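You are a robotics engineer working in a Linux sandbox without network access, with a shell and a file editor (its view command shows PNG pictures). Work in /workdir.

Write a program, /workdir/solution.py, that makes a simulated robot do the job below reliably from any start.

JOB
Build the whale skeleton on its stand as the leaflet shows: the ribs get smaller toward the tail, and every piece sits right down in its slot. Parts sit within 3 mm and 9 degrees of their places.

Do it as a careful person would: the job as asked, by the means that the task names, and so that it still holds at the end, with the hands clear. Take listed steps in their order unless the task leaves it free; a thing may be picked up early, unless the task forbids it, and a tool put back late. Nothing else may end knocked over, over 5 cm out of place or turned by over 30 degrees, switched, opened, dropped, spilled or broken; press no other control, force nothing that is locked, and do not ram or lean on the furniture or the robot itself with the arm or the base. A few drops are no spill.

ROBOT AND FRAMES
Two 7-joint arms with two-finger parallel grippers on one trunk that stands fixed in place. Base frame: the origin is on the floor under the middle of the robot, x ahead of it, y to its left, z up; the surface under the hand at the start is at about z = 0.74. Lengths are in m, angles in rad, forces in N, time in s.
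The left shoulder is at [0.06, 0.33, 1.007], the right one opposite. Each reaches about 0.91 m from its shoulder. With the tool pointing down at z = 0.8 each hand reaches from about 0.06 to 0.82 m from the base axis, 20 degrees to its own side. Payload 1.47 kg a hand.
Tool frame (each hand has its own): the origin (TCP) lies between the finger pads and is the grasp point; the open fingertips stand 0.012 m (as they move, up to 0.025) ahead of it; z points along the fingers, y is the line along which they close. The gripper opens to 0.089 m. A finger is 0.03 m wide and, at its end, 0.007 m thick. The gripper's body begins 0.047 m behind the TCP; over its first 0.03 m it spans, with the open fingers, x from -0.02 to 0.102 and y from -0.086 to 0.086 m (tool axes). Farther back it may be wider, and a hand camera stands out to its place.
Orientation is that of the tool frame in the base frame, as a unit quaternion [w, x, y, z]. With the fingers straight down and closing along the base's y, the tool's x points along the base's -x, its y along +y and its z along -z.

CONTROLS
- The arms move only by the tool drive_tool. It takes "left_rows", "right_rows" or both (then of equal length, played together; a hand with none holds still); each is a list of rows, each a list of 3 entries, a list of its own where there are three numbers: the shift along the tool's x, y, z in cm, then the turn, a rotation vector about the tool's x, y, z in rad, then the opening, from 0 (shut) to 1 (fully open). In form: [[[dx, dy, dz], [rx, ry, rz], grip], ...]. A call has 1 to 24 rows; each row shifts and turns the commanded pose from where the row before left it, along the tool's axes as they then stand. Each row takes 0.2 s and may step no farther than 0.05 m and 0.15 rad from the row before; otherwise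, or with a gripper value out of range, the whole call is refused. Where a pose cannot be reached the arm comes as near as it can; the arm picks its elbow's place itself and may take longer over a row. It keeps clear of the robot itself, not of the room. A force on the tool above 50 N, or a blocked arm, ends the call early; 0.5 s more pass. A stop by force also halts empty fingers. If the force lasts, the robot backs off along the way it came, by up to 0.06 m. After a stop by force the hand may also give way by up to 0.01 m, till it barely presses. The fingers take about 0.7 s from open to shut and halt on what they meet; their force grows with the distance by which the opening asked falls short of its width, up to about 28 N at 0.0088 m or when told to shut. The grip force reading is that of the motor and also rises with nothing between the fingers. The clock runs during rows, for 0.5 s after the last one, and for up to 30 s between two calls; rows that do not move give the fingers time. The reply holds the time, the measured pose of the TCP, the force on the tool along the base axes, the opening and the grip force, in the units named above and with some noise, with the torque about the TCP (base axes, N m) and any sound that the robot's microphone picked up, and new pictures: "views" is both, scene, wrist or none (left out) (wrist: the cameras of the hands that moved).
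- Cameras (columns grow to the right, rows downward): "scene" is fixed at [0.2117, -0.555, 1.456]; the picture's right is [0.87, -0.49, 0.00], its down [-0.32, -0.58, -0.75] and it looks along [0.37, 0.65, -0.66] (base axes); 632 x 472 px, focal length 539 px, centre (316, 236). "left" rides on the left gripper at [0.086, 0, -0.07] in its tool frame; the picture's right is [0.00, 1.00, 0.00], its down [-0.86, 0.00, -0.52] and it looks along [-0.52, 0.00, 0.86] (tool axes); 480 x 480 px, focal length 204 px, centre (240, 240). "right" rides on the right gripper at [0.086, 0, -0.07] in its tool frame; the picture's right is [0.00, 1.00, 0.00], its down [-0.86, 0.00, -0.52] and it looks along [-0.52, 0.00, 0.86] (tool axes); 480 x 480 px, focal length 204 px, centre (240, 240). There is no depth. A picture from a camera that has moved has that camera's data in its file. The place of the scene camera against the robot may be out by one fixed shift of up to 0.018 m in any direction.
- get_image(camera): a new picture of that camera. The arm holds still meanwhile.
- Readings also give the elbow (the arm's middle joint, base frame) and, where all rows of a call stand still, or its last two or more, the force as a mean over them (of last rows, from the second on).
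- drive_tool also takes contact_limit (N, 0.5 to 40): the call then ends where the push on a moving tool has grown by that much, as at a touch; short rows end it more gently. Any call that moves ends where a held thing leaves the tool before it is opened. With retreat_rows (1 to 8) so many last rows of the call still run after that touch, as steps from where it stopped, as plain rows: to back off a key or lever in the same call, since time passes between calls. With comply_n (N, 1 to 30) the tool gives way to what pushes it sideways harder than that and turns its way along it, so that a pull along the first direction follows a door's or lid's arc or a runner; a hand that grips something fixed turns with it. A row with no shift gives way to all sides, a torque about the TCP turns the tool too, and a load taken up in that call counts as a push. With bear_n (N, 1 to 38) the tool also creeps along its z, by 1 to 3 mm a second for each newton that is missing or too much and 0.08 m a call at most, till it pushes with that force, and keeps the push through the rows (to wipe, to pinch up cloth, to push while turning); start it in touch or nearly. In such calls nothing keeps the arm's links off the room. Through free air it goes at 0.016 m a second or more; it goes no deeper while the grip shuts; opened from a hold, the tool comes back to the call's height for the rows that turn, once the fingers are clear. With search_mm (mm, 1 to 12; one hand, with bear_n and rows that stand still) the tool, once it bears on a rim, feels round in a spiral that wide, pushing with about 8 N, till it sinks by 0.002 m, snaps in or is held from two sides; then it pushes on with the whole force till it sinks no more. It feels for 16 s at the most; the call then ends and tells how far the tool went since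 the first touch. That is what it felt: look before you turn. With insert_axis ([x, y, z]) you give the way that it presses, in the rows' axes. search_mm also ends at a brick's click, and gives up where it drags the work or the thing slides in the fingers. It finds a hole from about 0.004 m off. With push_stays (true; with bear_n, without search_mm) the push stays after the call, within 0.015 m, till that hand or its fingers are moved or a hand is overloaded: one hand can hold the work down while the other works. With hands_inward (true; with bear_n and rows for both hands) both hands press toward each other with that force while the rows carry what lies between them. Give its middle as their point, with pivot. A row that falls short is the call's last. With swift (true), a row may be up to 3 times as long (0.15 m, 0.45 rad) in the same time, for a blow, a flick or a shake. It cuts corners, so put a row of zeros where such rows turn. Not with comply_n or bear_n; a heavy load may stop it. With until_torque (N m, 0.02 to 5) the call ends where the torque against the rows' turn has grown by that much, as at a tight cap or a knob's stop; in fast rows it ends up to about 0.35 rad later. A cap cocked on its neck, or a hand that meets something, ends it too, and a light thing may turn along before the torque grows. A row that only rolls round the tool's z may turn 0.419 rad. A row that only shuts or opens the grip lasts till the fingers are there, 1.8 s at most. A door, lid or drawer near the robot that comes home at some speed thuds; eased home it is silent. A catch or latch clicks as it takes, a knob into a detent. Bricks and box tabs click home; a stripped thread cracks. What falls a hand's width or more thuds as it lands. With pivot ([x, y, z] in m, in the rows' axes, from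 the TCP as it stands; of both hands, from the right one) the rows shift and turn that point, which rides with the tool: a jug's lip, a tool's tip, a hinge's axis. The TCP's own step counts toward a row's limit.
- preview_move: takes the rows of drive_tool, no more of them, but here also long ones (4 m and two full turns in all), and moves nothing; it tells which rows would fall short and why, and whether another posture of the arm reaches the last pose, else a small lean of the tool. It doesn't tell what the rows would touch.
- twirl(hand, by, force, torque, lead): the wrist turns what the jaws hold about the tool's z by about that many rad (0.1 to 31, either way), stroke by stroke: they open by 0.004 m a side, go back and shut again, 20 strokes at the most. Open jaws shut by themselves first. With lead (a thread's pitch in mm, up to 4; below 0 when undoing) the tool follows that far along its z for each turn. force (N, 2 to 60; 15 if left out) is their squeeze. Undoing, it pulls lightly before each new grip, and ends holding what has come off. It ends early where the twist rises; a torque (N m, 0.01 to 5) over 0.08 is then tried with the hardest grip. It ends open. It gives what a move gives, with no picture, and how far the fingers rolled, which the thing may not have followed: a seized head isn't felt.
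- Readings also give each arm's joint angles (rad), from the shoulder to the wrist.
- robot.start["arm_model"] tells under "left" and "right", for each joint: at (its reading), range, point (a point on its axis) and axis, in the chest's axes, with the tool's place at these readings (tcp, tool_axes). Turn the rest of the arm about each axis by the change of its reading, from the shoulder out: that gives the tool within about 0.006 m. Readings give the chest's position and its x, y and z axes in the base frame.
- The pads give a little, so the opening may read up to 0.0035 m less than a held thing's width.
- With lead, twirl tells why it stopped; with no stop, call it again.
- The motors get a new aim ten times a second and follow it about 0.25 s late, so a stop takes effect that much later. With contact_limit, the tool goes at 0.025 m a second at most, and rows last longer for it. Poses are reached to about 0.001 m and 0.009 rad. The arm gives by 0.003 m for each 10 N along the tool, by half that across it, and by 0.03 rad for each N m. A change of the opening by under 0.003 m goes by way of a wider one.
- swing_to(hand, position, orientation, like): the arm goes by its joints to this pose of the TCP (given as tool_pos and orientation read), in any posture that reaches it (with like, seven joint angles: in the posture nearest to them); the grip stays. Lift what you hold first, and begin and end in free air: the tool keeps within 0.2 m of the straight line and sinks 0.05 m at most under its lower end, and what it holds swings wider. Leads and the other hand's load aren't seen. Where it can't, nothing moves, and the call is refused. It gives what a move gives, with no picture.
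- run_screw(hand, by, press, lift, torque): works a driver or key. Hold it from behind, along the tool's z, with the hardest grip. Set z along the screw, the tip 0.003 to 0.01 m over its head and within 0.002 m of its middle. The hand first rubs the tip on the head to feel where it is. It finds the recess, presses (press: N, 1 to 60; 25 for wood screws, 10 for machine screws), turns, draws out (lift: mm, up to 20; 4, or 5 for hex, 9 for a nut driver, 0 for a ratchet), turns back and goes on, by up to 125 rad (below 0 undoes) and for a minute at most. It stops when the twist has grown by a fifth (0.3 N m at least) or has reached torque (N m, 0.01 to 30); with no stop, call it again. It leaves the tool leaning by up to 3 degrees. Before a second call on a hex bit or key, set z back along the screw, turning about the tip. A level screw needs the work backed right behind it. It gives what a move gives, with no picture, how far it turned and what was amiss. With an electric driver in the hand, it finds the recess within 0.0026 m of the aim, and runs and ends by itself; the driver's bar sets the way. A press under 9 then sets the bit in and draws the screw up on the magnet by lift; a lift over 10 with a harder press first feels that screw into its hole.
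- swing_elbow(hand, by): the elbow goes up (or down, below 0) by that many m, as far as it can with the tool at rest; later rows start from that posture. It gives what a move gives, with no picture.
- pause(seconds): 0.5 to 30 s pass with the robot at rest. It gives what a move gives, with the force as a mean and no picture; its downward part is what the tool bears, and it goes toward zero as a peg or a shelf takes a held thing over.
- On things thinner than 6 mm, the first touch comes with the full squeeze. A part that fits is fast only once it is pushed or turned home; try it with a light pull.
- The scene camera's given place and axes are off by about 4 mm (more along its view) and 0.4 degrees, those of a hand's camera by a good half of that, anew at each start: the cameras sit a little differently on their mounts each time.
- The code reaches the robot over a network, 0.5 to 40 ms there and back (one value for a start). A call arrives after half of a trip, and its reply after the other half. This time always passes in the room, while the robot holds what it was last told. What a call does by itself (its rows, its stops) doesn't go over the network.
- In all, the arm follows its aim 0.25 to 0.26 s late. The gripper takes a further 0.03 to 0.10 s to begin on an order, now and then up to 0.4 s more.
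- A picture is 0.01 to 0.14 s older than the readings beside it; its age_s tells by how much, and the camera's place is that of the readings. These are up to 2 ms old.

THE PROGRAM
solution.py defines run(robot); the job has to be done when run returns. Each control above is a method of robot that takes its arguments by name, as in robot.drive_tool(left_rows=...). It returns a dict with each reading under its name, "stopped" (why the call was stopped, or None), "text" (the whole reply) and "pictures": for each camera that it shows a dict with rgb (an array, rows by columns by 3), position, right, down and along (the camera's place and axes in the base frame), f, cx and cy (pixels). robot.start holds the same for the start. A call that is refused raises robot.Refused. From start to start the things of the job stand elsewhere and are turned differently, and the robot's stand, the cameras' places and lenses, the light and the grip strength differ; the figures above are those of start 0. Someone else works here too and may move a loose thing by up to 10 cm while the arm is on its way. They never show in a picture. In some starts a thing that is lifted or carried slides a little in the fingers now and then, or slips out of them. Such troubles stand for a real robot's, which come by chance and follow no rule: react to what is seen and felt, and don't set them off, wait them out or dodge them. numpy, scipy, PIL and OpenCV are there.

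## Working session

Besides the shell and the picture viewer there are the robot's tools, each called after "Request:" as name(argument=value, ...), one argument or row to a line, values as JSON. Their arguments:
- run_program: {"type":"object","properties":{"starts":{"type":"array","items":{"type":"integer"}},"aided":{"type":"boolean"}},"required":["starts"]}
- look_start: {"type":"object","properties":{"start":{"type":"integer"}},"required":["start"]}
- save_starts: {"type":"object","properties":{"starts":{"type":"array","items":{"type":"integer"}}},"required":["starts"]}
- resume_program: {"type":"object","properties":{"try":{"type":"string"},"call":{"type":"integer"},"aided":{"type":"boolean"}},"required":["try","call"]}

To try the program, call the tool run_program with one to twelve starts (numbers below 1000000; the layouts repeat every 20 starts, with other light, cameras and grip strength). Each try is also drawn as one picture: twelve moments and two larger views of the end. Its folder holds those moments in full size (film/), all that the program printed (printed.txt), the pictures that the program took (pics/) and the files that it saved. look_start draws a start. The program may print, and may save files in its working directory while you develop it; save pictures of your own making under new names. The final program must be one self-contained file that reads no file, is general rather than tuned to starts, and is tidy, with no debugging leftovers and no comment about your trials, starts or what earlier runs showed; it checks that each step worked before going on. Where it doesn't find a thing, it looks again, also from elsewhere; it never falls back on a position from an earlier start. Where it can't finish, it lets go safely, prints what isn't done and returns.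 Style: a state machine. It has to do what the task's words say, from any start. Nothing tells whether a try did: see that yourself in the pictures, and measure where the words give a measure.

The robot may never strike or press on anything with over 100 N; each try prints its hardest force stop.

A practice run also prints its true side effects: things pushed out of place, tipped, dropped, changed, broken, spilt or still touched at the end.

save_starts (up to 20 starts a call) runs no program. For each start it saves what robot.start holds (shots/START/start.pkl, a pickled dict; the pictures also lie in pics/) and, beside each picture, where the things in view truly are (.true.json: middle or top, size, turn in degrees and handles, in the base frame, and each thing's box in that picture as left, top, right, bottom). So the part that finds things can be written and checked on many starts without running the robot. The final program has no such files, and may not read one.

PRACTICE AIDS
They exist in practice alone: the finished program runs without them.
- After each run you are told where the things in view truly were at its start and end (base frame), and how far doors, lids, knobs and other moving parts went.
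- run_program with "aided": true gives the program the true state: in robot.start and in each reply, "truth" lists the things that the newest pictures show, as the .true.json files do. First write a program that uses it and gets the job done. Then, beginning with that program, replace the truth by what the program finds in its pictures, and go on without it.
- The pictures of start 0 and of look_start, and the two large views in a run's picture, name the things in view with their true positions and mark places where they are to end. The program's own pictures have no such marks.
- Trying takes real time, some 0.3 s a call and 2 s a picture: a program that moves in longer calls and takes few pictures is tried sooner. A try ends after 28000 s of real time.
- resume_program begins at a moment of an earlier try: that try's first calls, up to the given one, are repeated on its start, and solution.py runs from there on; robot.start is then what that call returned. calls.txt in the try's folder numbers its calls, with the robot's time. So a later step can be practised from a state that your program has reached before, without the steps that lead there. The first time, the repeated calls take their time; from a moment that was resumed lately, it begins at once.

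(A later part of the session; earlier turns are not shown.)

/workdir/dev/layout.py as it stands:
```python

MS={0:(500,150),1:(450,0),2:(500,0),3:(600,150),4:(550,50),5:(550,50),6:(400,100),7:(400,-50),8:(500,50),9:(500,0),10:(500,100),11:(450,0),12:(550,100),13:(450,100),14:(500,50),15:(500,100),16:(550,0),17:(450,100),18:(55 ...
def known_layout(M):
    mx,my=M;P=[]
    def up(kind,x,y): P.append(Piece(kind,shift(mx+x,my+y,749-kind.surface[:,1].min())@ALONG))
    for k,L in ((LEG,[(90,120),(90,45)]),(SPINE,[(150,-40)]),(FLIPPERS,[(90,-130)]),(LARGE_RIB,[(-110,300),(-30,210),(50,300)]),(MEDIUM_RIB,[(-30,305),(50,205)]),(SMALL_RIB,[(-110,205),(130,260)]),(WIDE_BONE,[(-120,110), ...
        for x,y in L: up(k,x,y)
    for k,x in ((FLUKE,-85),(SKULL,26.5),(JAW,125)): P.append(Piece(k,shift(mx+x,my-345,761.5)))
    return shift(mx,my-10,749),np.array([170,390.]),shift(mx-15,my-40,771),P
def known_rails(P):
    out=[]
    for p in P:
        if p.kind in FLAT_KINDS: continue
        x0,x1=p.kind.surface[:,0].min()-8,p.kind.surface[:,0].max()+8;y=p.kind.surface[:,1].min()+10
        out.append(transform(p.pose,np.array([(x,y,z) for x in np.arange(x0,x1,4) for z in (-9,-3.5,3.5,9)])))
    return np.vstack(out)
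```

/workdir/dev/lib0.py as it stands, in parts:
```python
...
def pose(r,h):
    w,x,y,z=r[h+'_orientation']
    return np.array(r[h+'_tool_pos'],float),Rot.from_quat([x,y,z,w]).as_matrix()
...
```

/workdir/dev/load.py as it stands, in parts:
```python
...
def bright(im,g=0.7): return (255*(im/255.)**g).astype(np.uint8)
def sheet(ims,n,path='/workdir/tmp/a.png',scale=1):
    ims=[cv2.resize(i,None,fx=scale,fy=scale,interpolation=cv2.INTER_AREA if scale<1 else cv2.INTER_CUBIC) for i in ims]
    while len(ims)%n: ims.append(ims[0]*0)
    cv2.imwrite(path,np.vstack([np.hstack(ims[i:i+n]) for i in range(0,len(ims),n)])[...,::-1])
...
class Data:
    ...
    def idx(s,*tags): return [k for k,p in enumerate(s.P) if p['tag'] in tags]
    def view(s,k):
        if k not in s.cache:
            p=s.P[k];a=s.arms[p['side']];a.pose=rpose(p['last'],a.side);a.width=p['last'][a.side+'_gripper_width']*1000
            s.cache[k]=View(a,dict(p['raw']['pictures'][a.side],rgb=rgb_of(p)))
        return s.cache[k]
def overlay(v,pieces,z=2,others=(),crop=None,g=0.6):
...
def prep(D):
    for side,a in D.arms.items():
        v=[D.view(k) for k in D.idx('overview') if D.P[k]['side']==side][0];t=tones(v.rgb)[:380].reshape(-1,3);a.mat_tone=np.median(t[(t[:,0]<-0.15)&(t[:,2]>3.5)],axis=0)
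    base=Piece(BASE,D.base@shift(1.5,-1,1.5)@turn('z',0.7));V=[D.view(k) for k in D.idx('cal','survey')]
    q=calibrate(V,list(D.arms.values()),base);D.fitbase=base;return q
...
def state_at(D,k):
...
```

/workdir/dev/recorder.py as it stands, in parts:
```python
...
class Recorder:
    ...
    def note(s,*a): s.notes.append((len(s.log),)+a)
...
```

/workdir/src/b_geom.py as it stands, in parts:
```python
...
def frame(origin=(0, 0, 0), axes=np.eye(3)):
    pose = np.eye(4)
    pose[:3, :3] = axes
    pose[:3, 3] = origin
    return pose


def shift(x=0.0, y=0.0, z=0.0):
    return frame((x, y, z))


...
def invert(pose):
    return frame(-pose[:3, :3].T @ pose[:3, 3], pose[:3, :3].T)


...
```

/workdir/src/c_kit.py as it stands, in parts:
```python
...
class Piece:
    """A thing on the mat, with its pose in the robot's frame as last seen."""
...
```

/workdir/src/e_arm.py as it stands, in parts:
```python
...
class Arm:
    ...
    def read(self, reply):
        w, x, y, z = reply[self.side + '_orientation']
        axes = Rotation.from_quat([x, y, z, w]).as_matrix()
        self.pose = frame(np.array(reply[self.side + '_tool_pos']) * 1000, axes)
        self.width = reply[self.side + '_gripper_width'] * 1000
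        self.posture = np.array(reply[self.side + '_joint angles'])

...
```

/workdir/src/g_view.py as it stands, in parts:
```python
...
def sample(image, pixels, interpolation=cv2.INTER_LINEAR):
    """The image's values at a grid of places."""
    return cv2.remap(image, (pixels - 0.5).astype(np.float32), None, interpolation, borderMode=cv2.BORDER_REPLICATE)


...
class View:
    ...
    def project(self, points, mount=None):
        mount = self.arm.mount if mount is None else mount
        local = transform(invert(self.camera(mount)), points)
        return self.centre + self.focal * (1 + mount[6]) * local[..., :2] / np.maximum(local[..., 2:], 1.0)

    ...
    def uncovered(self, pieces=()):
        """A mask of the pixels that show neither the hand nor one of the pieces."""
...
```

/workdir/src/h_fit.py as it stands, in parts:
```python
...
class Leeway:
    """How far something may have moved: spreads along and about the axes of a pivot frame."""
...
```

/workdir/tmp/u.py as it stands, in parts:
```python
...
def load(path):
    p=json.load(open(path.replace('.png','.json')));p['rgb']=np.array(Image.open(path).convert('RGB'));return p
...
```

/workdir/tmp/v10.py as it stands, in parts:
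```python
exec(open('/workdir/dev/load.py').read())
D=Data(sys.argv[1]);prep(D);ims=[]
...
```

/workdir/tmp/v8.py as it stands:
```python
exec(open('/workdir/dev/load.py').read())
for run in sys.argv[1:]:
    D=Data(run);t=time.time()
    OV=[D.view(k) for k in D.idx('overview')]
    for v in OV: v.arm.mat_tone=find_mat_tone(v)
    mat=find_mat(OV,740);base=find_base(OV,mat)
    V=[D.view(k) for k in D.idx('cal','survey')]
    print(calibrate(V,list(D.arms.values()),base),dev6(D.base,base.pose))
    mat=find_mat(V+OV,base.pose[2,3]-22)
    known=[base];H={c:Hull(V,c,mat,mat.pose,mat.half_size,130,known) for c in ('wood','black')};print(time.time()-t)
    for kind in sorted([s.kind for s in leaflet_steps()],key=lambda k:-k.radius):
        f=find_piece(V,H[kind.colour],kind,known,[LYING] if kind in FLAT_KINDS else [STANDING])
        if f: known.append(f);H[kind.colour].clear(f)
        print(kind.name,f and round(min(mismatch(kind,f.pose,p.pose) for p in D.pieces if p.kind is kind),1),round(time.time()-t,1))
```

View /workdir/runs/013_start3/film.png

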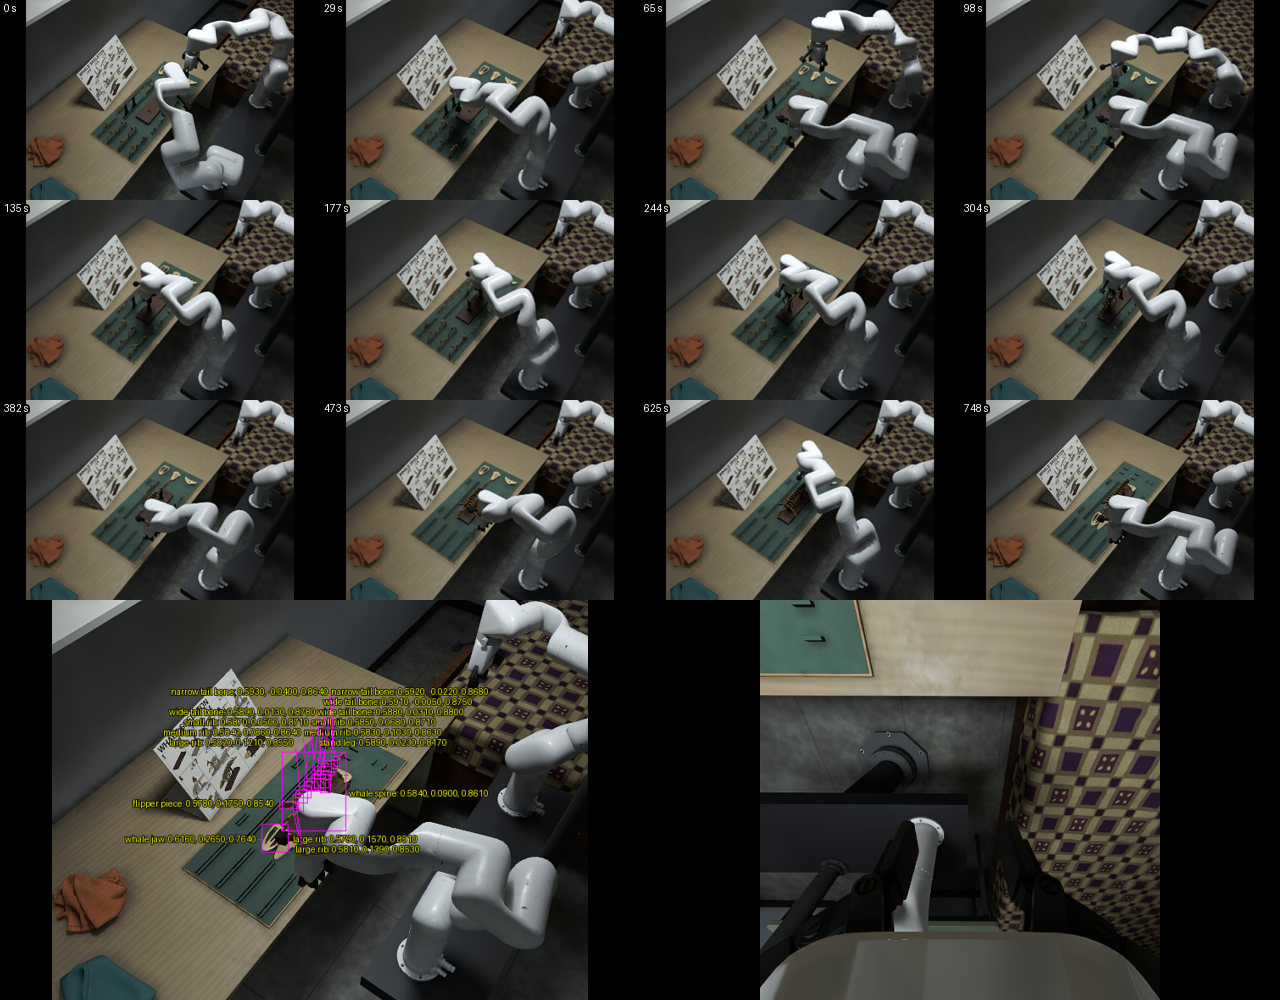

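```bash
cd /workdir; cat runs/013_start3/printed.txt | cut -c1-200 | head -150; timeout 500 python3 tmp/v8.py 013_start3 | grep -v dbg
```

```text
M (600, 150)
park done
===== front leg
   T hover stand leg [0.69, 0.27, 0.807] -90.0 0 [0.749, 0.864] tcp [690.2 269.3 908.1]
grip left done w 5.1000000000000005 q [ 7. 38. -2. 82.  2. 60. 94.] err [-0.2 -0.5  0.3]
   T grip stand leg [0.69, 0.27, 0.807] -90.0 0 [0.749, 0.864] tcp [689.8 269.5 858.4]
   T above stand leg [0.586, 0.173, 0.837] -180.0 0 [0.779, 0.895] tcp [585.4 173.1 888.8]
   err [0.4 0.1 0.7] q [  4.  20.  14. 105.  -6.  56.  21.]
   searched
   insert touch short by 0.2
   T seated stand leg [0.585, 0.174, 0.817] -180.0 1 [0.759, 0.875] tcp [584.  175.6 868.3]
   T done stand leg [0.585, 0.173, 0.817] -180.0 0 [0.759, 0.874] tcp [584.1 175.3 920.9]
===== rear leg
   T hover stand leg [0.69, 0.195, 0.807] -90.0 0 [0.749, 0.864] tcp [689.6 195.9 907.6]
grip left done w 5.1000000000000005 q [ 14.  40.  -2.  78.   1.  62. 101.] err [ 0.1  0.6 -0.1]
   T grip stand leg [0.69, 0.195, 0.807] -90.0 0 [0.749, 0.864] tcp [690.1 195.6 858. ]
   T above stand leg [0.584, 0.047, 0.836] 180.0 0 [0.778, 0.894] tcp [584.5  47.2 887.6]
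   err [-0.5  0.2 -0.5] q [ 13.  30.  18.  92. -10.  60.  34.]
   searched
   insert touch short by -0.4
   T seated stand leg [0.586, 0.048, 0.817] 180.0 1 [0.759, 0.875] tcp [587.3  48.6 867.7]
   T done stand leg [0.585, 0.047, 0.817] -180.0 0 [0.759, 0.874] tcp [587.9  47.9 920.7]
===== spine
   T hover whale spine [0.75, 0.115, 0.771] -90.0 0 [0.749, 0.794] tcp [750.6 131.4 836. ]
grip left done w 5.3 q [ -0.  67.  29.  50. -13.  63. -73.] err [ 0.1 -0.2  0.2]
   T grip whale spine [0.75, 0.115, 0.771] -90.0 0 [0.749, 0.794] tcp [750.1 118.2 788.3]
   T above whale spine [0.586, 0.116, 0.889] -90.0 0 [0.866, 0.911] tcp [585.5 118.3 905.5]
   err [ 0.5 -0.1 -0.6] q [-20.  24.  42. 106.  -3.  51. -70.]
   T engaged whale spine [0.586, 0.114, 0.867] -90.0 0 [0.845, 0.89] tcp [586.1 117.5 884.2]
   insert done short by 2.2
   T seated whale spine [0.586, 0.115, 0.863] -90.0 0 [0.841, 0.886] tcp [585.4 117.3 880.3]
   T done whale spine [0.585, 0.115, 0.861] -90.0 0 [0.839, 0.884] tcp [585.7 117.8 933.4]
===== large rib in notch 2
   T hover large rib [0.49, 0.45, 0.797] -90.0 0 [0.749, 0.845] tcp [498.4 450.2 901. ]
grip left done w 11.799999999999999 q [ -4.   7. -11. 129.   2.  44. 164.] err [ 0.7 -0.3  0.9]
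   T grip large rib [0.49, 0.45, 0.797] -90.0 0 [0.749, 0.846] tcp [498.7 449.7 851.4]
   T above large rib [0.585, 0.183, 0.883] -180.0 0 [0.835, 0.932] tcp [585.3 173.7 937.8]
   err [ 0.3 -0.3  1. ] q [  8.  16.   9. 101.  -3.  63. 109.]
   T engaged large rib [0.585, 0.183, 0.857] -180.0 0 [0.809, 0.905] tcp [585.  173.8 911.1]
   insert done short by 2.5
   T seated large rib [0.585, 0.183, 0.853] -180.0 0 [0.805, 0.901] tcp [585.2 173.6 907.3]
   T done large rib [0.585, 0.182, 0.851] -180.0 0 [0.803, 0.899] tcp [584.7 173.3 960. ]
===== large rib in notch 3
   T hover large rib [0.57, 0.36, 0.797] -90.0 0 [0.749, 0.845] tcp [562.5 359.2 901. ]
grip left done w 12.0 q [ -5.  15.   2. 118.  -1.  47.  -3.] err [ 0.4 -0.4  0.4]
   T grip large rib [0.57, 0.36, 0.797] -90.0 0 [0.749, 0.846] tcp [562.4 359.6 850.9]
   T above large rib [0.585, 0.163, 0.885] 0.0 0 [0.837, 0.934] tcp [585.3 155.1 939. ]
   err [ 0.3 -0.9  0.2] q [ 14.  17.   5.  99.  -2.  63. 109.]
   T engaged large rib [0.585, 0.163, 0.859] 0.0 0 [0.811, 0.907] tcp [585.3 155.4 912.8]
   insert done short by 2.8
   T seated large rib [0.585, 0.163, 0.856] 0.0 0 [0.807, 0.904] tcp [585.6 155.5 909.6]
   T done large rib [0.585, 0.164, 0.853] 0.0 0 [0.805, 0.901] tcp [586.  155.6 962.4]
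===== large rib in notch 4
   T hover large rib [0.65, 0.45, 0.797] -90.0 0 [0.749, 0.845] tcp [658.1 449.7 902. ]
grip left done w 11.9 q [  0.  35. -15.  89.   9.  57. 163.] err [ 1.  -0.3  0.8]
   T grip large rib [0.65, 0.45, 0.797] -90.0 0 [0.749, 0.845] tcp [659.  449.7 851.3]
   T above large rib [0.585, 0.146, 0.886] -180.0 0 [0.838, 0.934] tcp [585.5 136.6 940.4]
   err [ 0.5 -1.4  0.2] q [ 18.  18.   3.  98.  -1.  64. 111.]
   T engaged large rib [0.585, 0.147, 0.86] -180.0 0 [0.812, 0.908] tcp [585.  137.7 914.2]
   insert done short by 2.4
   T seated large rib [0.585, 0.147, 0.856] -180.0 0 [0.808, 0.904] tcp [585.5 137.5 910.6]
   T done large rib [0.585, 0.146, 0.855] -180.0 0 [0.807, 0.903] tcp [584.9 137.8 963.1]
===== medium rib in notch 5
   T hover medium rib [0.57, 0.455, 0.789] -90.0 0 [0.749, 0.829] tcp [578.6 454.8 885.7]
grip left done w 12.0 q [  2.  22. -17. 112.   8.  47. 160.] err [ 0.8 -0.1  1.1]
   T grip medium rib [0.57, 0.455, 0.789] -90.0 0 [0.749, 0.829] tcp [578.8 454.9 835.6]
   T above medium rib [0.585, 0.129, 0.895] -180.0 0 [0.855, 0.935] tcp [584.8 119.5 941.2]
   err [-0.2 -0.5  0.1] q [ 20.  19.   2.  96.  -1.  65. 112.]
   T engaged medium rib [0.585, 0.129, 0.869] -180.0 0 [0.829, 0.909] tcp [585.2 119.9 914.9]
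   insert done short by 1.5
   T seated medium rib [0.585, 0.129, 0.864] -180.0 0 [0.824, 0.904] tcp [585.1 119.7 910.6]
   T done medium rib [0.585, 0.128, 0.863] -180.0 0 [0.823, 0.904] tcp [585.4 119.6 964.5]
===== medium rib in notch 6
   T hover medium rib [0.65, 0.355, 0.789] -90.0 0 [0.749, 0.829] tcp [642.5 355.  884.9]
grip left done w 12.1 q [-5. 30.  3. 99. -2. 51. -1.] err [ 0.3 -0.3  0.6]
   T grip medium rib [0.65, 0.355, 0.789] -90.0 1 [0.749, 0.83] tcp [642.3 354.7 835.1]
   T above medium rib [0.585, 0.109, 0.895] 0.0 1 [0.855, 0.936] tcp [585.2 101.7 941.2]
   err [ 0.2 -0.3 -0.1] q [ 22.  21.   2.  94.  -1.  65. 114.]
   T engaged medium rib [0.585, 0.109, 0.869] 0.0 0 [0.829, 0.91] tcp [584.9 101.4 914.9]
   insert done short by 1.8
   T seated medium rib [0.585, 0.109, 0.866] 0.0 0 [0.825, 0.906] tcp [584.9 101.3 911.1]
   T done medium rib [0.585, 0.11, 0.864] 0.0 0 [0.824, 0.904] tcp [584.9 102.  964.3]
===== small rib in notch 7
   T hover small rib [0.49, 0.355, 0.781] -90.0 0 [0.749, 0.813] tcp [482.1 354.9 868.4]
grip left done w 12.3 q [ 10.   6. -13. 138.   2.  37.  -5.] err [-0.4  0.3 -0.1]
   T grip small rib [0.49, 0.355, 0.781] -90.0 0 [0.749, 0.813] tcp [481.6 355.3 818.4]
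   T above small rib [0.585, 0.092, 0.904] 0.0 0 [0.872, 0.936] tcp [584.5  83.8 941.1]
   err [-0.5 -0.2  0. ] q [ 25.  22.   0.  92.  -0.  66. 116.]
   T engaged small rib [0.584, 0.093, 0.878] 0.0 0 [0.846, 0.91] tcp [584.4  84.2 915. ]
   insert done short by 1.6
   T seated small rib [0.585, 0.092, 0.874] 0.0 0 [0.841, 0.906] tcp [584.4  84.1 910.7]
   T done small rib [0.585, 0.092, 0.871] 0.0 0 [0.839, 0.904] tcp [585.   83.6 963.6]
===== small rib in notch 8
   T hover small rib [0.73, 0.41, 0.781] -90.0 0 [0.749, 0.813] tcp [721.3 410.7 868.2]
grip left done w 11.799999999999999 q [-8. 48.  1. 71. -1. 61. -6.] err [-0.1  0.1  0.8]
   T grip small rib [0.73, 0.41, 0.781] -90.0 0 [0.749, 0.813] tcp [721.9 410.1 819.3]
   T above small rib [0.585, 0.074, 0.902] 0.0 0 [0.87, 0.934] tcp [585.4  65.7 940.2]
   err [ 0.4 -0.3 -0. ] q [ 30.  24.  -4.  89.   2.  67. 116.]
   T engaged small rib [0.586, 0.074, 0.877] 0.0 0 [0.845, 0.909] tcp [585.9  65.2 914.5]
   insert done short by 2.0
   T seated small rib [0.586, 0.074, 0.872] 0.0 0 [0.84, 0.905] tcp [586.1  65.3 910.2]
   T done small rib [0.585, 0.074, 0.871] 0.0 0 [0.839, 0.903] tcp [585.5  65.5 963.6]
===== flipper piece in notch 1
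   T hover flipper piece [0.69, 0.02, 0.787] -90.0 0 [0.749, 0.825] tcp [682.4  20.2 884.4]
grip left done w 11.9 q [23. 56.  8. 54. -7. 70. 30.] err [ 0.4 -0.5  0.5]
   T grip flipper piece [0.69, 0.02, 0.787] -90.0 0 [0.749, 0.826] tcp [682.4  19.5 835. ]
   T above flipper piece [0.585, 0.199, 0.887] -180.0 0 [0.848, 0.925] tcp [585.1 206.8 934.4]
   err [ 0.1 -1.2  0.2] q [ -1.  15.  16. 104.  -5.  62. -73.]
   T engaged flipper piece [0.585, 0.2, 0.861] -180.0 0 [0.823, 0.9] tcp [585.2 207.5 908.5]
   insert done short by 2.0
   T seated flipper piece [0.585, 0.2, 0.857] -180.0 0 [0.818, 0.895] tcp [585.  207.3 904.2]
   T done flipper piece [0.585, 0.2, 0.854] -180.0 0 [0.816, 0.893] tcp [584.7 206.7 957.4]
===== wide tail bone in notch 9
   T hover wide tail bone [0.48, 0.26, 0.772] -90.0 0 [0.749, 0.795] tcp [471.1 259.4 848.3]
grip left done w 12.0 q [ -6.   8.  15. 140.  -4.  33.  13.] err [-0.1 -0.4  0.1]
   T grip wide tail bone [0.48, 0.26, 0.772] -90.0 1 [0.749, 0.795] tcp [471.9 259.6 798.6]
   T above wide tail bone [0.585, 0.056, 0.912] 0.0 1 [0.888, 0.935] tcp [585.1  47.5 937.9]
   err [ 0.1 -0.5 -0.9] q [  5.  29.  30.  87. -15.  68. 128.]
   T engaged wide tail bone [0.585, 0.056, 0.885] 0.0 1 [0.862, 0.909] tcp [585.4  47.3 911.8]
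   insert done short by 1.6
   T seated wide tail bone [0.585, 0.056, 0.882] 0.0 1 [0.859, 0.905] tcp [585.1  47.3 908.4]
   T done wide tail bone [0.585, 0.056, 0.88] 0.0 0 [0.857, 0.903] tcp [585.   47.7 961.4]
===== wide tail bone in notch 10
park done
no route top
no route hover
grip right done w 12.200000000000001 q [  27.   41.   24.   90.  -20.   53. -122.] err [0.3 0.3 0.7]
   T grip wide tail bone [0.48, 0.11, 0.772] -90.0 1 [0.749, 0.795] tcp [488.3 110.3 799.2]
   T above wide tail bone [0.585, 0.04, 0.91] -180.0 1 [0.886, 0.933] tcp [585.   31.4 936.7]
   err [ 0.   1.4 -0.1] q [ 26.  35.  12.  74.  -8.  72. -52.]
   T engaged wide tail bone [0.585, 0.039, 0.883] -180.0 1 [0.86, 0.906] tcp [584.2  30.5 909.9]
   insert done short by 1.8
   T seated wide tail bone [0.585, 0.039, 0.879] -180.0 1 [0.856, 0.903] tcp [584.4  30.4 906.6]
   T done wide tail bone [0.585, 0.038, 0.878] 180.0 0 [0.855, 0.901] tcp [584.6  31.  960. ]
===== wide tail bone in notch 11
   T hover wide tail bone [0.48, 0.035, 0.772] -90.0 0 [0.749, 0.795] tcp [487.4  35.2 847.9]
grip right done w 11.9 q [  18.   33.   25.  105.  -19.   46. -127.] err [-0.6  0.6 -0.5]
   T grip wide tail bone [0.48, 0.036, 0.772] -90.0 1 [0.749, 0.795] tcp [487.4  35.6 798. ]
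   T above wide tail bone [0.584, 0.02, 0.908] -180.0 0 [0.885, 0.931] tcp [583.9  12.6 933.6]
   err [-1.1  0.6 -0.6] q [ 21.  33.  17.  78. -10.  70. -51.]
   T engaged wide tail bone [0.584, 0.02, 0.882] -180.0 0 [0.859, 0.905] tcp [584.2  12.2 907.8]
   insert done short by 1.7
   T seated wide tail bone [0.584, 0.02, 0.878] -180.0 0 [0.855, 0.901] tcp [584.1  12.2 903.9]
   T done wide tail bone [0.585, 0.02, 0.875] -180.0 0 [0.852, 0.898] tcp [584.1  12.6 956.8]
===== narrow tail bone in notch 12
no route top
   T hover narrow tail bone [0.48, 0.185, 0.768] -90.0 0 [0.749, 0.787] tcp [487.5 185.4 848.1]
grip right done w 11.700000000000001 q [  32.   55.   30.   69.  -27.   63. -116.] err [-0.9  0.1 -0.9]
   T grip narrow tail bone [0.48, 0.185, 0.768] -90.0 1 [0.749, 0.787] tcp [487.1 185.1 797.6]
   T above narrow tail bone [0.585, 0.001, 0.901] -180.0 1 [0.882, 0.92] tcp [584.6  -6.1 930.7]
0.8130683731896261 [-0.35  0.35 -0.62 -0.    0.    0.01]
7.172468900680542
spine 0.9 8.7
flipper piece 0.9 9.5
leg 0.8 10.1
leg 0.8 10.7
large rib 0.5 11.4
large rib 0.5 12.0
large rib 0.7 12.5
skull 0.7 14.0
fluke 1.0 15.2
jaw 0.5 16.7
medium rib 0.6 17.2
medium rib 0.7 17.9
small rib 0.7 18.4
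small rib 0.9 19.0
wide tail bone 0.5 19.6
wide tail bone 0.4 20.6
wide tail bone 0.6 21.6
narrow tail bone 0.7 22.6
narrow tail bone 0.8 23.6
```

```bash
cd /workdir; cat > tmp/w1.py <<'E'
exec(open('/workdir/dev/load.py').read())
D=Data('013_start3');prep(D)
def ortho(views,z,scale=1.6):
    pts=np.mgrid[-180:200:1/scale,-440:360:1/scale,0:1].transpose(1,2,3,0)[:,:,0]+[D.M[0],D.M[1],z]
    acc=np.zeros(pts.shape);w=np.zeros(pts.shape[:2])+1e-12
    for v in views:
        px=v.project(pts);u=sample(np.float32(v.uncovered()),px)
        ww=u*(100/np.linalg.norm(pts-v.eye,axis=2))**4*(np.abs(v.eye[2]-z)/np.linalg.norm(pts-v.eye,axis=2))**30
        acc+=sample(v.rgb,px)*ww[...,None];w+=ww
    im=bright(np.clip(acc/w[...,None],0,255),0.6)
    for x in range(-150,200,50): cv2.putText(im,str(x),(0,int((x+180)*scale)),0,.4,(255,255,0))
    for y in range(-400,360,50): cv2.putText(im,str(y),(int((y+440)*scale),12),0,.4,(255,255,0));im[14:22,int((y+440)*scale)]=255
    return im
print([(k,p['tag']) for k,p in enumerate(D.P)][-30:])
a=ortho([D.view(k) for k in D.idx('overview','survey')],759)
b=ortho([D.view(k) for k in D.idx('final')]+[D.view(k) for k in D.idx('top','hover')[-8:]],759)
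sheet([a,b],1)
E
python3 tmp/w1.py
```

```text
[(119, 'engaged'), (120, 'seated'), (121, 'done'), (122, 'top'), (123, 'hover'), (124, 'grip'), (125, 'above'), (126, 'engaged'), (127, 'seated'), (128, 'done'), (129, 'grip'), (130, 'above'), (131, 'engaged'), (132, 'seated'), (133, 'done'), (134, 'hover'), (135, 'grip'), (136, 'above'), (137, 'engaged'), (138, 'seated'), (139, 'done'), (140, 'grip'), (141, 'above'), (142, 'engaged'), (143, 'seated'), (144, 'done'), (145, 'final'), (146, 'final'), (147, 'final'), (148, 'final')]
```

View /workdir/tmp/a.png

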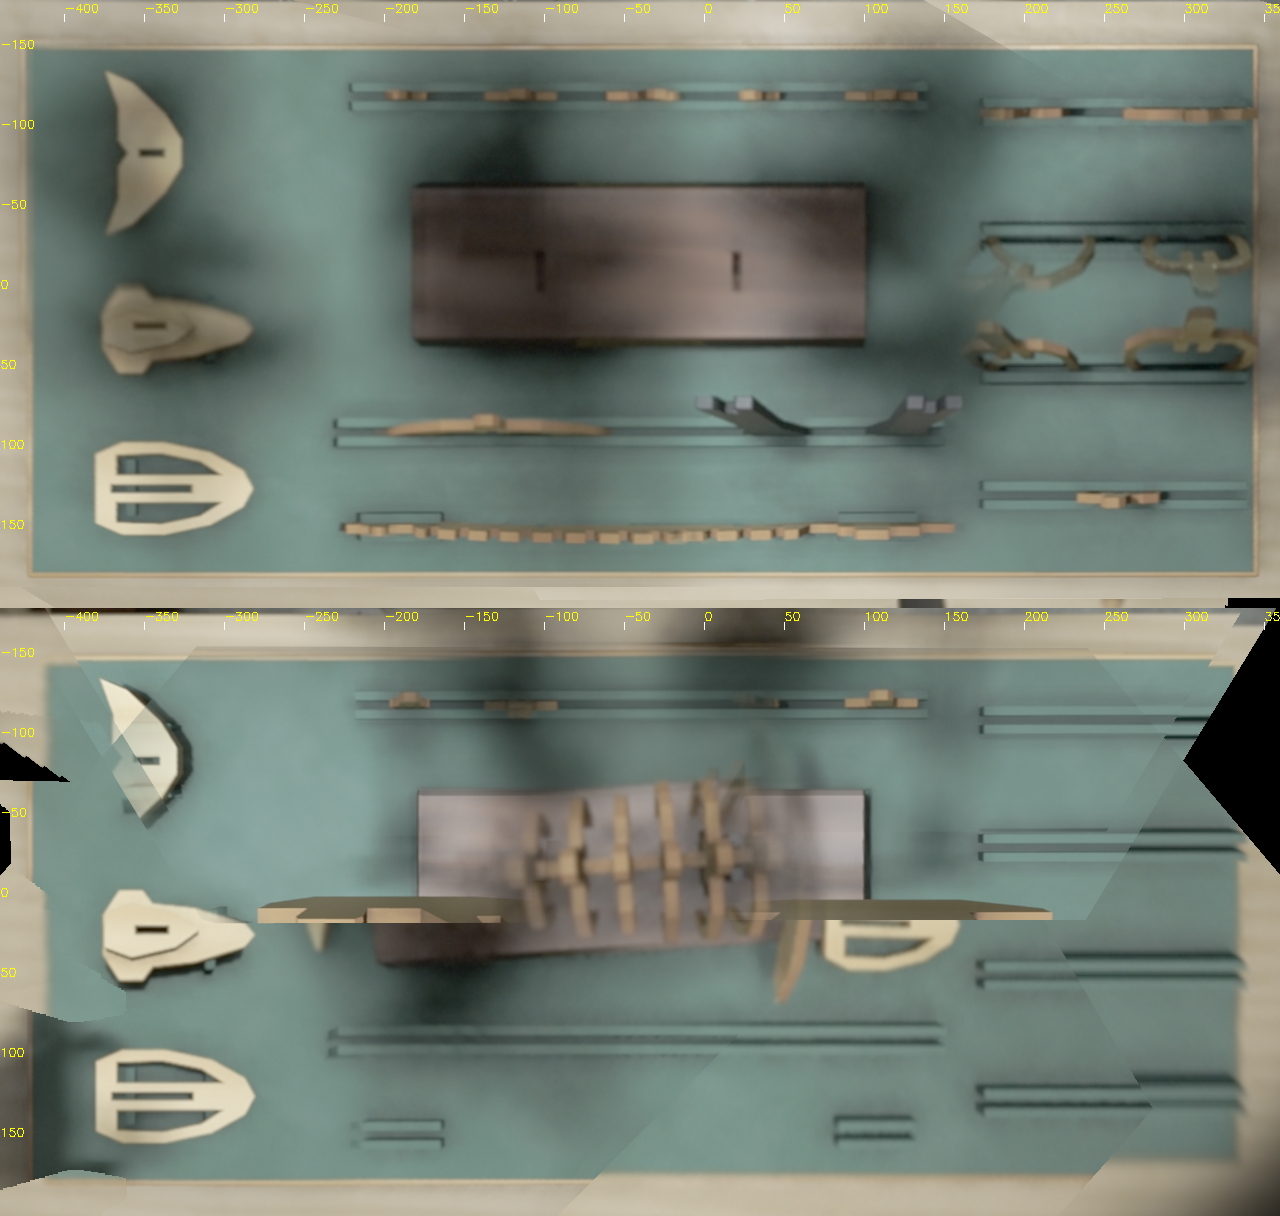

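```bash
cd /workdir; cat > tmp/w2.py <<'E'
exec(open('/workdir/dev/load.py').read())
D=Data(sys.argv[1]);prep(D);ims=[]
for k in D.idx('hover','above','done'):
    v=D.view(k);known,cur,note=state_at(D,k);tag=D.P[k]['tag'];t=time.time()
    if cur is None: continue
    s=f"{k:3} {v.arm.side[0]} {tag:6} {note[2][:24]:24}"
    if tag=='hover':
        f=Fit([v],[cur],Leeway(frame(cur.middle),(1,1,.5),(.7,.7,1)),known);s+=f" {f.deviation[:3]} {np.degrees(f.deviation[3:])} s{f.score:.2f} n{f.count}"
        g=Fit([v],[Piece(cur.kind,shift(0,-12,0)@cur.pose)],Leeway(frame(cur.middle),(1,1,.5),(.7,.7,1)),known);s+=f" off12: s{g.score:.2f}"
    if tag=='above':
        g=[j for j in D.idx('grip') if j<k][-1];held=[Piece(cur.kind,v.tool@invert(D.view(g).tool)@cur.pose)]
        f=Fit([v],held,Leeway(v.tool@shift(z=15),(.6,.3,3),(.5,1.5,.7)),known);s+=f" {f.deviation[:3]} {np.degrees(f.deviation[3:])} s{f.score:.2f} n{f.count}"
    if tag=='done':
        p=Piece(cur.kind,note[5]);f=Fit([v],[p],Leeway(frame(p.pose[:3,3]),(.7,.7,3),(1.5,1.5,1.5)),known);s+=f" {f.deviation[:3]} {np.degrees(f.deviation[3:])} s{f.score:.2f} n{f.count}"
        p=Piece(cur.kind,shift(0,-18,0)@note[5]);f=Fit([v],[p],Leeway(frame(p.pose[:3,3]),(.7,.7,3),(1.5,1.5,1.5)),known);s+=f" off18: s{f.score:.2f}"
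    print(s)
E
(python3 tmp/w2.py 013_start7 > tmp/w2a.txt &) ; python3 tmp/w2.py 013_start3 > tmp/w2b.txt; sleep 5; sort -k3,3 -s tmp/w2a.txt;  sort -k3,3 -s tmp/w2b.txt
```

```text
 23 l above  front leg                [-0.07 -0.45 -0.45] [ 0.28 -0.2  -0.39] s0.58 n81
 29 l above  rear leg                 [-0.17 -0.12 -1.41] [-0.4  -0.2  -0.04] s0.52 n85
 35 r above  spine                    [ 0.87  0.38 -0.79] [ 0.2  -0.32  0.18] s0.68 n361
 44 l above  large rib in notch 2     [-0.46 -0.65 -1.06] [ 0.15  0.04 -0.24] s0.84 n205
 60 l above  large rib in notch 4     [-0.56 -0.12 -0.96] [ 0.02  0.54 -0.02] s0.77 n210
 76 l above  medium rib in notch 6    [ 0.02  0.62 -0.81] [-0.32 -0.    0.01] s0.76 n176
 83 r above  small rib in notch 7     [-0.12 -0.07  0.16] [-0.21  0.22 -0.  ] s0.70 n166
 90 l above  small rib in notch 8     [-0.13  0.93 -0.26] [-1.29 -1.42  0.29] s0.47 n140
 96 l above  flipper piece in notch 1 [-0.25 -0.63 -0.83] [ 1.25  0.94 -0.1 ] s0.72 n225
103 r above  wide tail bone in notch  [-0.04  0.67  0.07] [-0.37 -0.37  0.03] s0.64 n96
109 r above  wide tail bone in notch  [-0.06 -0.63  0.96] [ 0.33 -1.78  0.07] s0.71 n97
116 r above  wide tail bone in notch  [-0.17  0.04  0.05] [ 0.04 -0.68 -0.14] s0.60 n99
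122 r above  narrow tail bone in notc [-0.02  0.02 -0.13] [-0.23 -0.21 -0.04] s0.46 n69
129 l above  narrow tail bone in notc [-0.16 -0.12 -0.4 ] [ 0.15 -1.26 -0.05] s0.04 n48
145 r above  jaw                      [ 1.34  1.43 -0.24] [-0.59 -0.27 -0.62] s0.82 n579
152 r above  skull                    [ 0.75  0.77 -0.29] [ 0.08 -0.55  0.12] s0.68 n447
 25 l done   front leg                [-0.08  0.09  1.02] [-0.18 -0.37  0.06] s0.51 n99 off18: s-0.25
 31 l done   rear leg                 [-0.25 -0.09  0.75] [-0.21 -0.84  0.16] s0.66 n67 off18: s-0.19
 38 r done   spine                    [-0.05  0.51  0.03] [-0.11 -0.02 -0.05] s0.86 n337 off18: s0.82
 47 l done   large rib in notch 2     [-0.13  0.49  1.07] [ 0.43 -0.24  0.21] s0.71 n130 off18: s-0.18
 63 l done   large rib in notch 4     [ 0.08 -0.13  1.7 ] [ 0.27  0.41 -0.18] s-0.01 n82 off18: s-0.17
 79 l done   medium rib in notch 6    [0.24 0.28 1.32] [ 0.41 -0.23 -0.04] s0.71 n122 off18: s-0.15
 86 r done   small rib in notch 7     [ 0.28 -0.15 -0.75] [0.39 0.   0.72] s0.69 n86 off18: s-0.13
 93 l done   small rib in notch 8     [ 0.23  0.03 -1.45] [ 0.05  0.11 -0.34] s0.50 n82 off18: s-0.12
 99 l done   flipper piece in notch 1 [-0.1  -0.08  0.51] [0.31 0.12 0.08] s0.79 n169 off18: s0.18
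106 r done   wide tail bone in notch  [-0.25  0.01 -0.73] [-0.38 -0.64 -0.04] s-0.22 n58 off18: s-0.26
112 r done   wide tail bone in notch  [ 0.42  0.28 -0.7 ] [ 0.58  0.34 -0.12] s0.70 n63 off18: s-0.15
119 r done   wide tail bone in notch  [ 0.08  0.18 -0.9 ] [ 1.85  0.06 -0.19] s0.79 n69 off18: s-0.13
125 r done   narrow tail bone in notc [ 0.34  0.15 -1.15] [-0.23  0.01  0.01] s0.65 n35 off18: s-0.20
132 l done   narrow tail bone in notc [ 0.32 -0.21 -0.61] [-0.35  0.11 -0.37] s0.35 n34 off18: s-0.20
148 r done   jaw                      [-0.2   0.49  5.44] [3.76 0.09 0.38] s0.70 n412 off18: s0.18
155 r done   skull                    [-1.91 -0.41 -3.37] [-0.04 -0.92  1.72] s0.39 n278 off18: s0.22
 21 l hover  front leg                [-0.06 -0.5   0.03] [ 0.19 -0.2   0.07] s0.87 n67 off12: s0.83
 27 l hover  rear leg                 [ 0.33 -0.35  0.  ] [ 0.19  0.03 -0.21] s0.81 n67 off12: s0.79
 33 r hover  spine                    [0.21 0.69 0.24] [-0.02  0.07  0.05] s0.91 n342 off12: s0.79
 42 l hover  large rib in notch 2     [-0.32  0.22 -0.02] [-0.1   0.08 -0.02] s0.72 n150 off12: s0.01
 49 r hover  large rib in notch 3     [0.08 0.26 0.02] [ 0.06 -0.    0.19] s0.83 n61 off12: s0.44
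 58 l hover  large rib in notch 4     [-0.27 -0.16  0.11] [-0.18  0.05 -0.  ] s0.78 n150 off12: s-0.05
 65 r hover  medium rib in notch 5    [0.21 0.08 0.03] [-0.07 -0.02 -0.07] s0.63 n67 off12: s0.43
 74 l hover  medium rib in notch 6    [-0.17  0.1   0.03] [ 0.08  0.04 -0.33] s0.77 n122 off12: s-0.02
 81 r hover  small rib in notch 7     [-0.35  0.14  0.08] [-0.05  0.17  0.01] s0.86 n100 off12: s-0.04
 88 l hover  small rib in notch 8     [-0.35  0.47 -0.02] [ 0.02  0.02 -0.07] s0.75 n98 off12: s-0.07
 94 l hover  flipper piece in notch 1 [0.37 0.08 0.23] [-0.14 -0.07 -0.72] s0.77 n163 off12: s0.20
101 r hover  wide tail bone in notch  [ 0.06  0.08 -0.08] [-0.05 -0.26 -0.05] s0.77 n72 off12: s-0.04
107 r hover  wide tail bone in notch  [-0.41  0.62 -0.06] [ 0.14 -0.09 -0.33] s0.63 n65 off12: s0.18
114 r hover  wide tail bone in notch  [ 0.08  0.11 -0.02] [ 0.02  0.07 -0.07] s0.79 n72 off12: s-0.05
120 r hover  narrow tail bone in notc [-0.12  0.26 -0.02] [ 0.1   0.   -0.11] s0.70 n40 off12: s-0.15
127 l hover  narrow tail bone in notc [-0.5  -0.12  0.08] [ 0.01 -0.08  0.04] s0.61 n38 off12: s-0.10
134 r hover  fluke                    [0.5  0.05 0.17] [ 0.04  0.32 -0.1 ] s0.96 n169 off12: s-0.07
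143 r hover  jaw                      [0.18 0.72 0.34] [-0.02 -0.17 -0.02] s1.06 n466 off12: s0.39
150 r hover  skull                    [0.67 0.86 0.23] [-0.08 -0.01 -0.01] s0.89 n341 off12: s0.15
 23 l above  front leg                [-0.03 -0.    0.71] [0.26 0.08 0.  ] s0.49 n88
 29 l above  rear leg                 [-0.13 -0.45  0.55] [-0.46 -0.14 -0.29] s0.55 n84
 35 l above  spine                    [-0.38 -0.19  0.08] [-0.01 -0.02 -0.03] s0.57 n359
 44 l above  large rib in notch 2     [-0.52 -0.23  0.4 ] [-0.2   0.37 -0.09] s0.68 n213
 51 l above  large rib in notch 3     [-0.73 -0.    0.43] [ 0.11 -0.21  0.02] s0.64 n208
 58 l above  large rib in notch 4     [-0.56 -0.19  0.68] [-0.04  0.21 -0.08] s0.68 n198
 65 l above  medium rib in notch 5    [-0.51 -0.1   0.51] [-0.16 -0.03 -0.14] s0.61 n184
 72 l above  medium rib in notch 6    [-0.36 -0.05  0.84] [ 0.14 -0.82 -0.05] s0.61 n178
 79 l above  small rib in notch 7     [-0.25 -0.29  1.47] [ 0.12 -1.67 -0.08] s0.56 n159
 86 l above  small rib in notch 8     [-0.41 -0.38  0.92] [ 0.21 -0.76 -0.36] s0.55 n154
 93 l above  flipper piece in notch 1 [-0.34  0.1  -0.24] [-0.36  0.08 -0.03] s0.83 n240
100 l above  wide tail bone in notch  [-0.19  0.06  3.29] [-0.11 -4.68  0.05] s0.63 n95
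105 r above  wide tail bone in notch  [-0.28  0.14  2.56] [-0.14 -4.75  0.21] s0.59 n99
112 r above  wide tail bone in notch  [-0.3   0.07  0.23] [ 0.   -1.04  0.25] s0.53 n98
118 r above  narrow tail bone in notc [-0.16  0.07 -0.24] [-0.09 -0.42  0.1 ] s0.47 n57
125 l above  narrow tail bone in notc [-0.27 -0.03  1.06] [ 0.08 -1.84 -0.14] s0.42 n53
130 r above  fluke                    [-0.3  -0.07 -1.44] [-0.01  0.28 -0.78] s0.18 n244
136 r above  jaw                      [-0.02  0.26  0.1 ] [-0.09  2.12 -0.2 ] s0.72 n616
141 r above  skull                    [-0.26  0.73  0.49] [-0.06  0.94 -0.29] s0.75 n375
 25 l done   front leg                [-0.14  0.21 -0.14] [-0.09 -0.21  0.22] s0.55 n100 off18: s-0.26
 31 l done   rear leg                 [-0.01  0.01 -2.41] [-0.22  0.33  0.11] s0.65 n66 off18: s-0.21
 38 l done   spine                    [-0.54 -0.26 -0.53] [0.07 0.75 0.14] s0.74 n352 off18: s0.70
 47 l done   large rib in notch 2     [-0.1  -0.03 -1.69] [-0.54  0.05  0.22] s0.59 n141 off18: s-0.24
 54 l done   large rib in notch 3     [-0.11 -0.23 -1.08] [-0.62 -0.26  0.28] s0.55 n115 off18: s-0.23
 61 l done   large rib in notch 4     [-0.13 -0.15 -2.03] [-0.64 -0.06  0.26] s0.42 n118 off18: s-0.22
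 68 l done   medium rib in notch 5    [-0.08 -0.19 -1.62] [-1.13  0.16  0.12] s0.41 n91 off18: s-0.16
 75 l done   medium rib in notch 6    [-0.28 -0.17 -1.19] [-0.67 -0.14 -0.07] s0.39 n91 off18: s-0.16
 82 l done   small rib in notch 7     [-0.01  0.05 -2.01] [-0.12  0.4   0.11] s0.43 n77 off18: s-0.10
 89 l done   small rib in notch 8     [-0.16  0.07 -1.23] [ 0.05 -0.57 -0.1 ] s0.36 n81 off18: s-0.14
 96 l done   flipper piece in notch 1 [-0.08 -0.39 -0.22] [ 0.36 -0.08  0.19] s0.75 n172 off18: s0.18
103 l done   wide tail bone in notch  [ 0.02 -0.21 -1.12] [-1.17 -0.17  0.05] s0.38 n66 off18: s-0.22
108 r done   wide tail bone in notch  [-0.49 -0.04 -0.98] [-0.26  0.28  0.11] s0.36 n63 off18: s-0.07
115 r done   wide tail bone in notch  [-0.34 -0.33 -0.71] [-0.14  0.37  0.23] s0.50 n67 off18: s-0.20
121 r done   narrow tail bone in notc [-0.56 -0.1  -0.59] [-0.14  0.06 -0.1 ] s0.50 n35 off18: s-0.15
128 l done   narrow tail bone in notc [ 0.06 -0.18 -1.46] [-0.67  0.02 -0.27] s0.45 n34 off18: s-0.22
133 r done   fluke                    [ 0.49 -0.69  2.33] [ 0.26  0.46 -0.26] s-0.16 n183 off18: s-0.19
139 r done   jaw                      [0.3  0.06 0.09] [ 0.06  0.14 -0.25] s-0.09 n331 off18: s-0.15
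144 r done   skull                    [0.25 0.28 2.14] [ 0.05  0.07 -0.09] s0.12 n214 off18: s0.04
 21 l hover  front leg                [-0.04  0.17 -0.06] [-0.18  0.13 -0.07] s0.80 n69 off12: s0.83
 27 l hover  rear leg                 [ 0.05  0.21 -0.09] [-0.14  0.21 -0.17] s0.83 n69 off12: s0.81
 33 l hover  spine                    [ 0.18  0.25 -0.28] [0.06 0.28 0.08] s0.72 n368 off12: s0.62
 42 l hover  large rib in notch 2     [-0.16  0.15 -0.23] [-0.05 -0.09 -0.04] s0.85 n142 off12: s-0.07
 49 l hover  large rib in notch 3     [-0.38  0.63 -0.23] [ 0.12  0.53 -0.  ] s0.86 n142 off12: s-0.07
 56 l hover  large rib in notch 4     [-0.24  0.2  -0.2 ] [-0.01 -0.34  0.21] s0.85 n142 off12: s-0.02
 63 l hover  medium rib in notch 5    [-0.35  0.04 -0.09] [ 0.21  0.07 -0.08] s0.80 n122 off12: s-0.07
 70 l hover  medium rib in notch 6    [-0.13  0.51 -0.17] [ 0.07  0.3  -0.23] s0.75 n122 off12: s-0.09
 77 l hover  small rib in notch 7     [-0.1   0.38 -0.1 ] [-0.03  0.44  0.02] s0.72 n98 off12: s-0.03
 84 l hover  small rib in notch 8     [ 0.1   0.48 -0.14] [0.31 0.09 0.11] s0.72 n98 off12: s-0.04
 91 l hover  flipper piece in notch 1 [-0.04  0.31  0.  ] [-0.35 -0.01  0.62] s0.91 n164 off12: s0.27
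 98 l hover  wide tail bone in notch  [ 0.34  0.27 -0.04] [0.19 0.34 0.02] s0.67 n62 off12: s0.10
110 r hover  wide tail bone in notch  [0.22 0.19 0.01] [-0.08 -0.11 -0.11] s0.54 n73 off12: s-0.07
116 r hover  narrow tail bone in notc [0.24 0.41 0.02] [-0.03 -0.06 -0.06] s0.49 n44 off12: s-0.14
123 l hover  narrow tail bone in notc [ 0.27  0.22 -0.  ] [-0.   -0.1  -0.02] s0.57 n40 off12: s-0.13
134 r hover  jaw                      [-0.06  0.11  1.11] [ 0.02  0.06 -0.1 ] s0.99 n455 off12: s0.46
```

```bash
cd /workdir; cat > tmp/w3.py <<'E'
exec(open('/workdir/dev/load.py').read())
ims=[]
for run,ks in (('013_start7',(63,106,129)),('013_start3',(100,105,130))):
  D=Data(run);prep(D)
  for k in ks:
    v=D.view(k);known,cur,note=state_at(D,k)
    if D.P[k]['tag']=='done': p=Piece(cur.kind,note[5])
    else:
        g=[j for j in D.idx('grip') if j<k][-1];p=Piece(cur.kind,v.tool@invert(D.view(g).tool)@cur.pose)
    ims.append(overlay(v,[p],3,known,crop=480))
sheet(ims,3)
E
python3 tmp/w3.py; grep -n -A12 "notch 4\|notch 9" runs/013_start7/printed.txt | cut -c1-160
```

```text
57:===== large rib in notch 4
58-park blocked
59-   T hover large rib [0.45, 0.25, 0.797] -90.0 0 [0.749, 0.845] tcp [441.8 250.7 900.5]
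60-grip left done w 12.200000000000001 q [-81.  44.  97. 139. -52.  61.  51.] err [ 1.8  0.3 -0.4]
61-   T grip large rib [0.45, 0.25, 0.797] -90.0 0 [0.749, 0.845] tcp [443.8 250.3 850.1]
62-carry blocked
63-   T above large rib [0.445, 0.192, 0.936] -109.0 3 [0.886, 0.986] tcp [440.4 196.1 989. ]
64-   err [ 55.4 242.1  48.8] q [-78.  46. 114. 124. -39.  81.  33.]
65-   T engaged large rib [0.444, 0.192, 0.937] -109.0 3 [0.887, 0.986] tcp [440.3 196.  989.2]
66-   insert blocked short by 81.0
67-   T seated large rib [0.444, 0.192, 0.937] -109.0 3 [0.887, 0.986] tcp [440.3 196.  989.2]
68-   T done large rib [0.37, 0.16, 0.797] -90.0 0 [0.749, 0.845] tcp [ 437.4  195.7 1005.7]
69-===== medium rib in notch 5
--
128:===== wide tail bone in notch 9
129-park done
130-   T hover wide tail bone [0.28, 0.06, 0.772] -90.0 0 [0.749, 0.795] tcp [287.3  61.8 849.5]
131-grip right done w 12.1 q [  32.   14.   28.  132.  -11.   36. -112.] err [-2.9  1.2 -0. ]
132-   T grip wide tail bone [0.28, 0.061, 0.772] -90.0 0 [0.749, 0.795] tcp [285.1  61.2 798.5]
133-   T above wide tail bone [0.383, -0.148, 0.912] -180.0 0 [0.889, 0.935] tcp [ 382.5 -152.4  938.5]
134-   err [-2.5 -0.4 -0.3] q [  5. -19.  22. 140.   8.  59. -69.]
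135-   T engaged wide tail bone [0.385, -0.147, 0.904] -180.0 0 [0.881, 0.927] tcp [ 385.  -151.7  930.4]
136-   T engaged whale spine [0.385, -0.084, 0.861] -90.0 2 [0.839, 0.884] tcp [ 385.  -151.7  930.4]
137-   insert touch short by 23.6
138-   T seated wide tail bone [0.385, -0.147, 0.904] -180.0 0 [0.881, 0.927] tcp [ 385.  -151.7  930.4]
139-   T seated whale spine [0.385, -0.084, 0.861] -90.0 2 [0.839, 0.884] tcp [ 385.  -151.7  930.4]
140-   T done wide tail bone [0.28, -0.165, 0.772] -90.0 0 [0.749, 0.795] tcp [ 385.2 -152.8  983.1]
```

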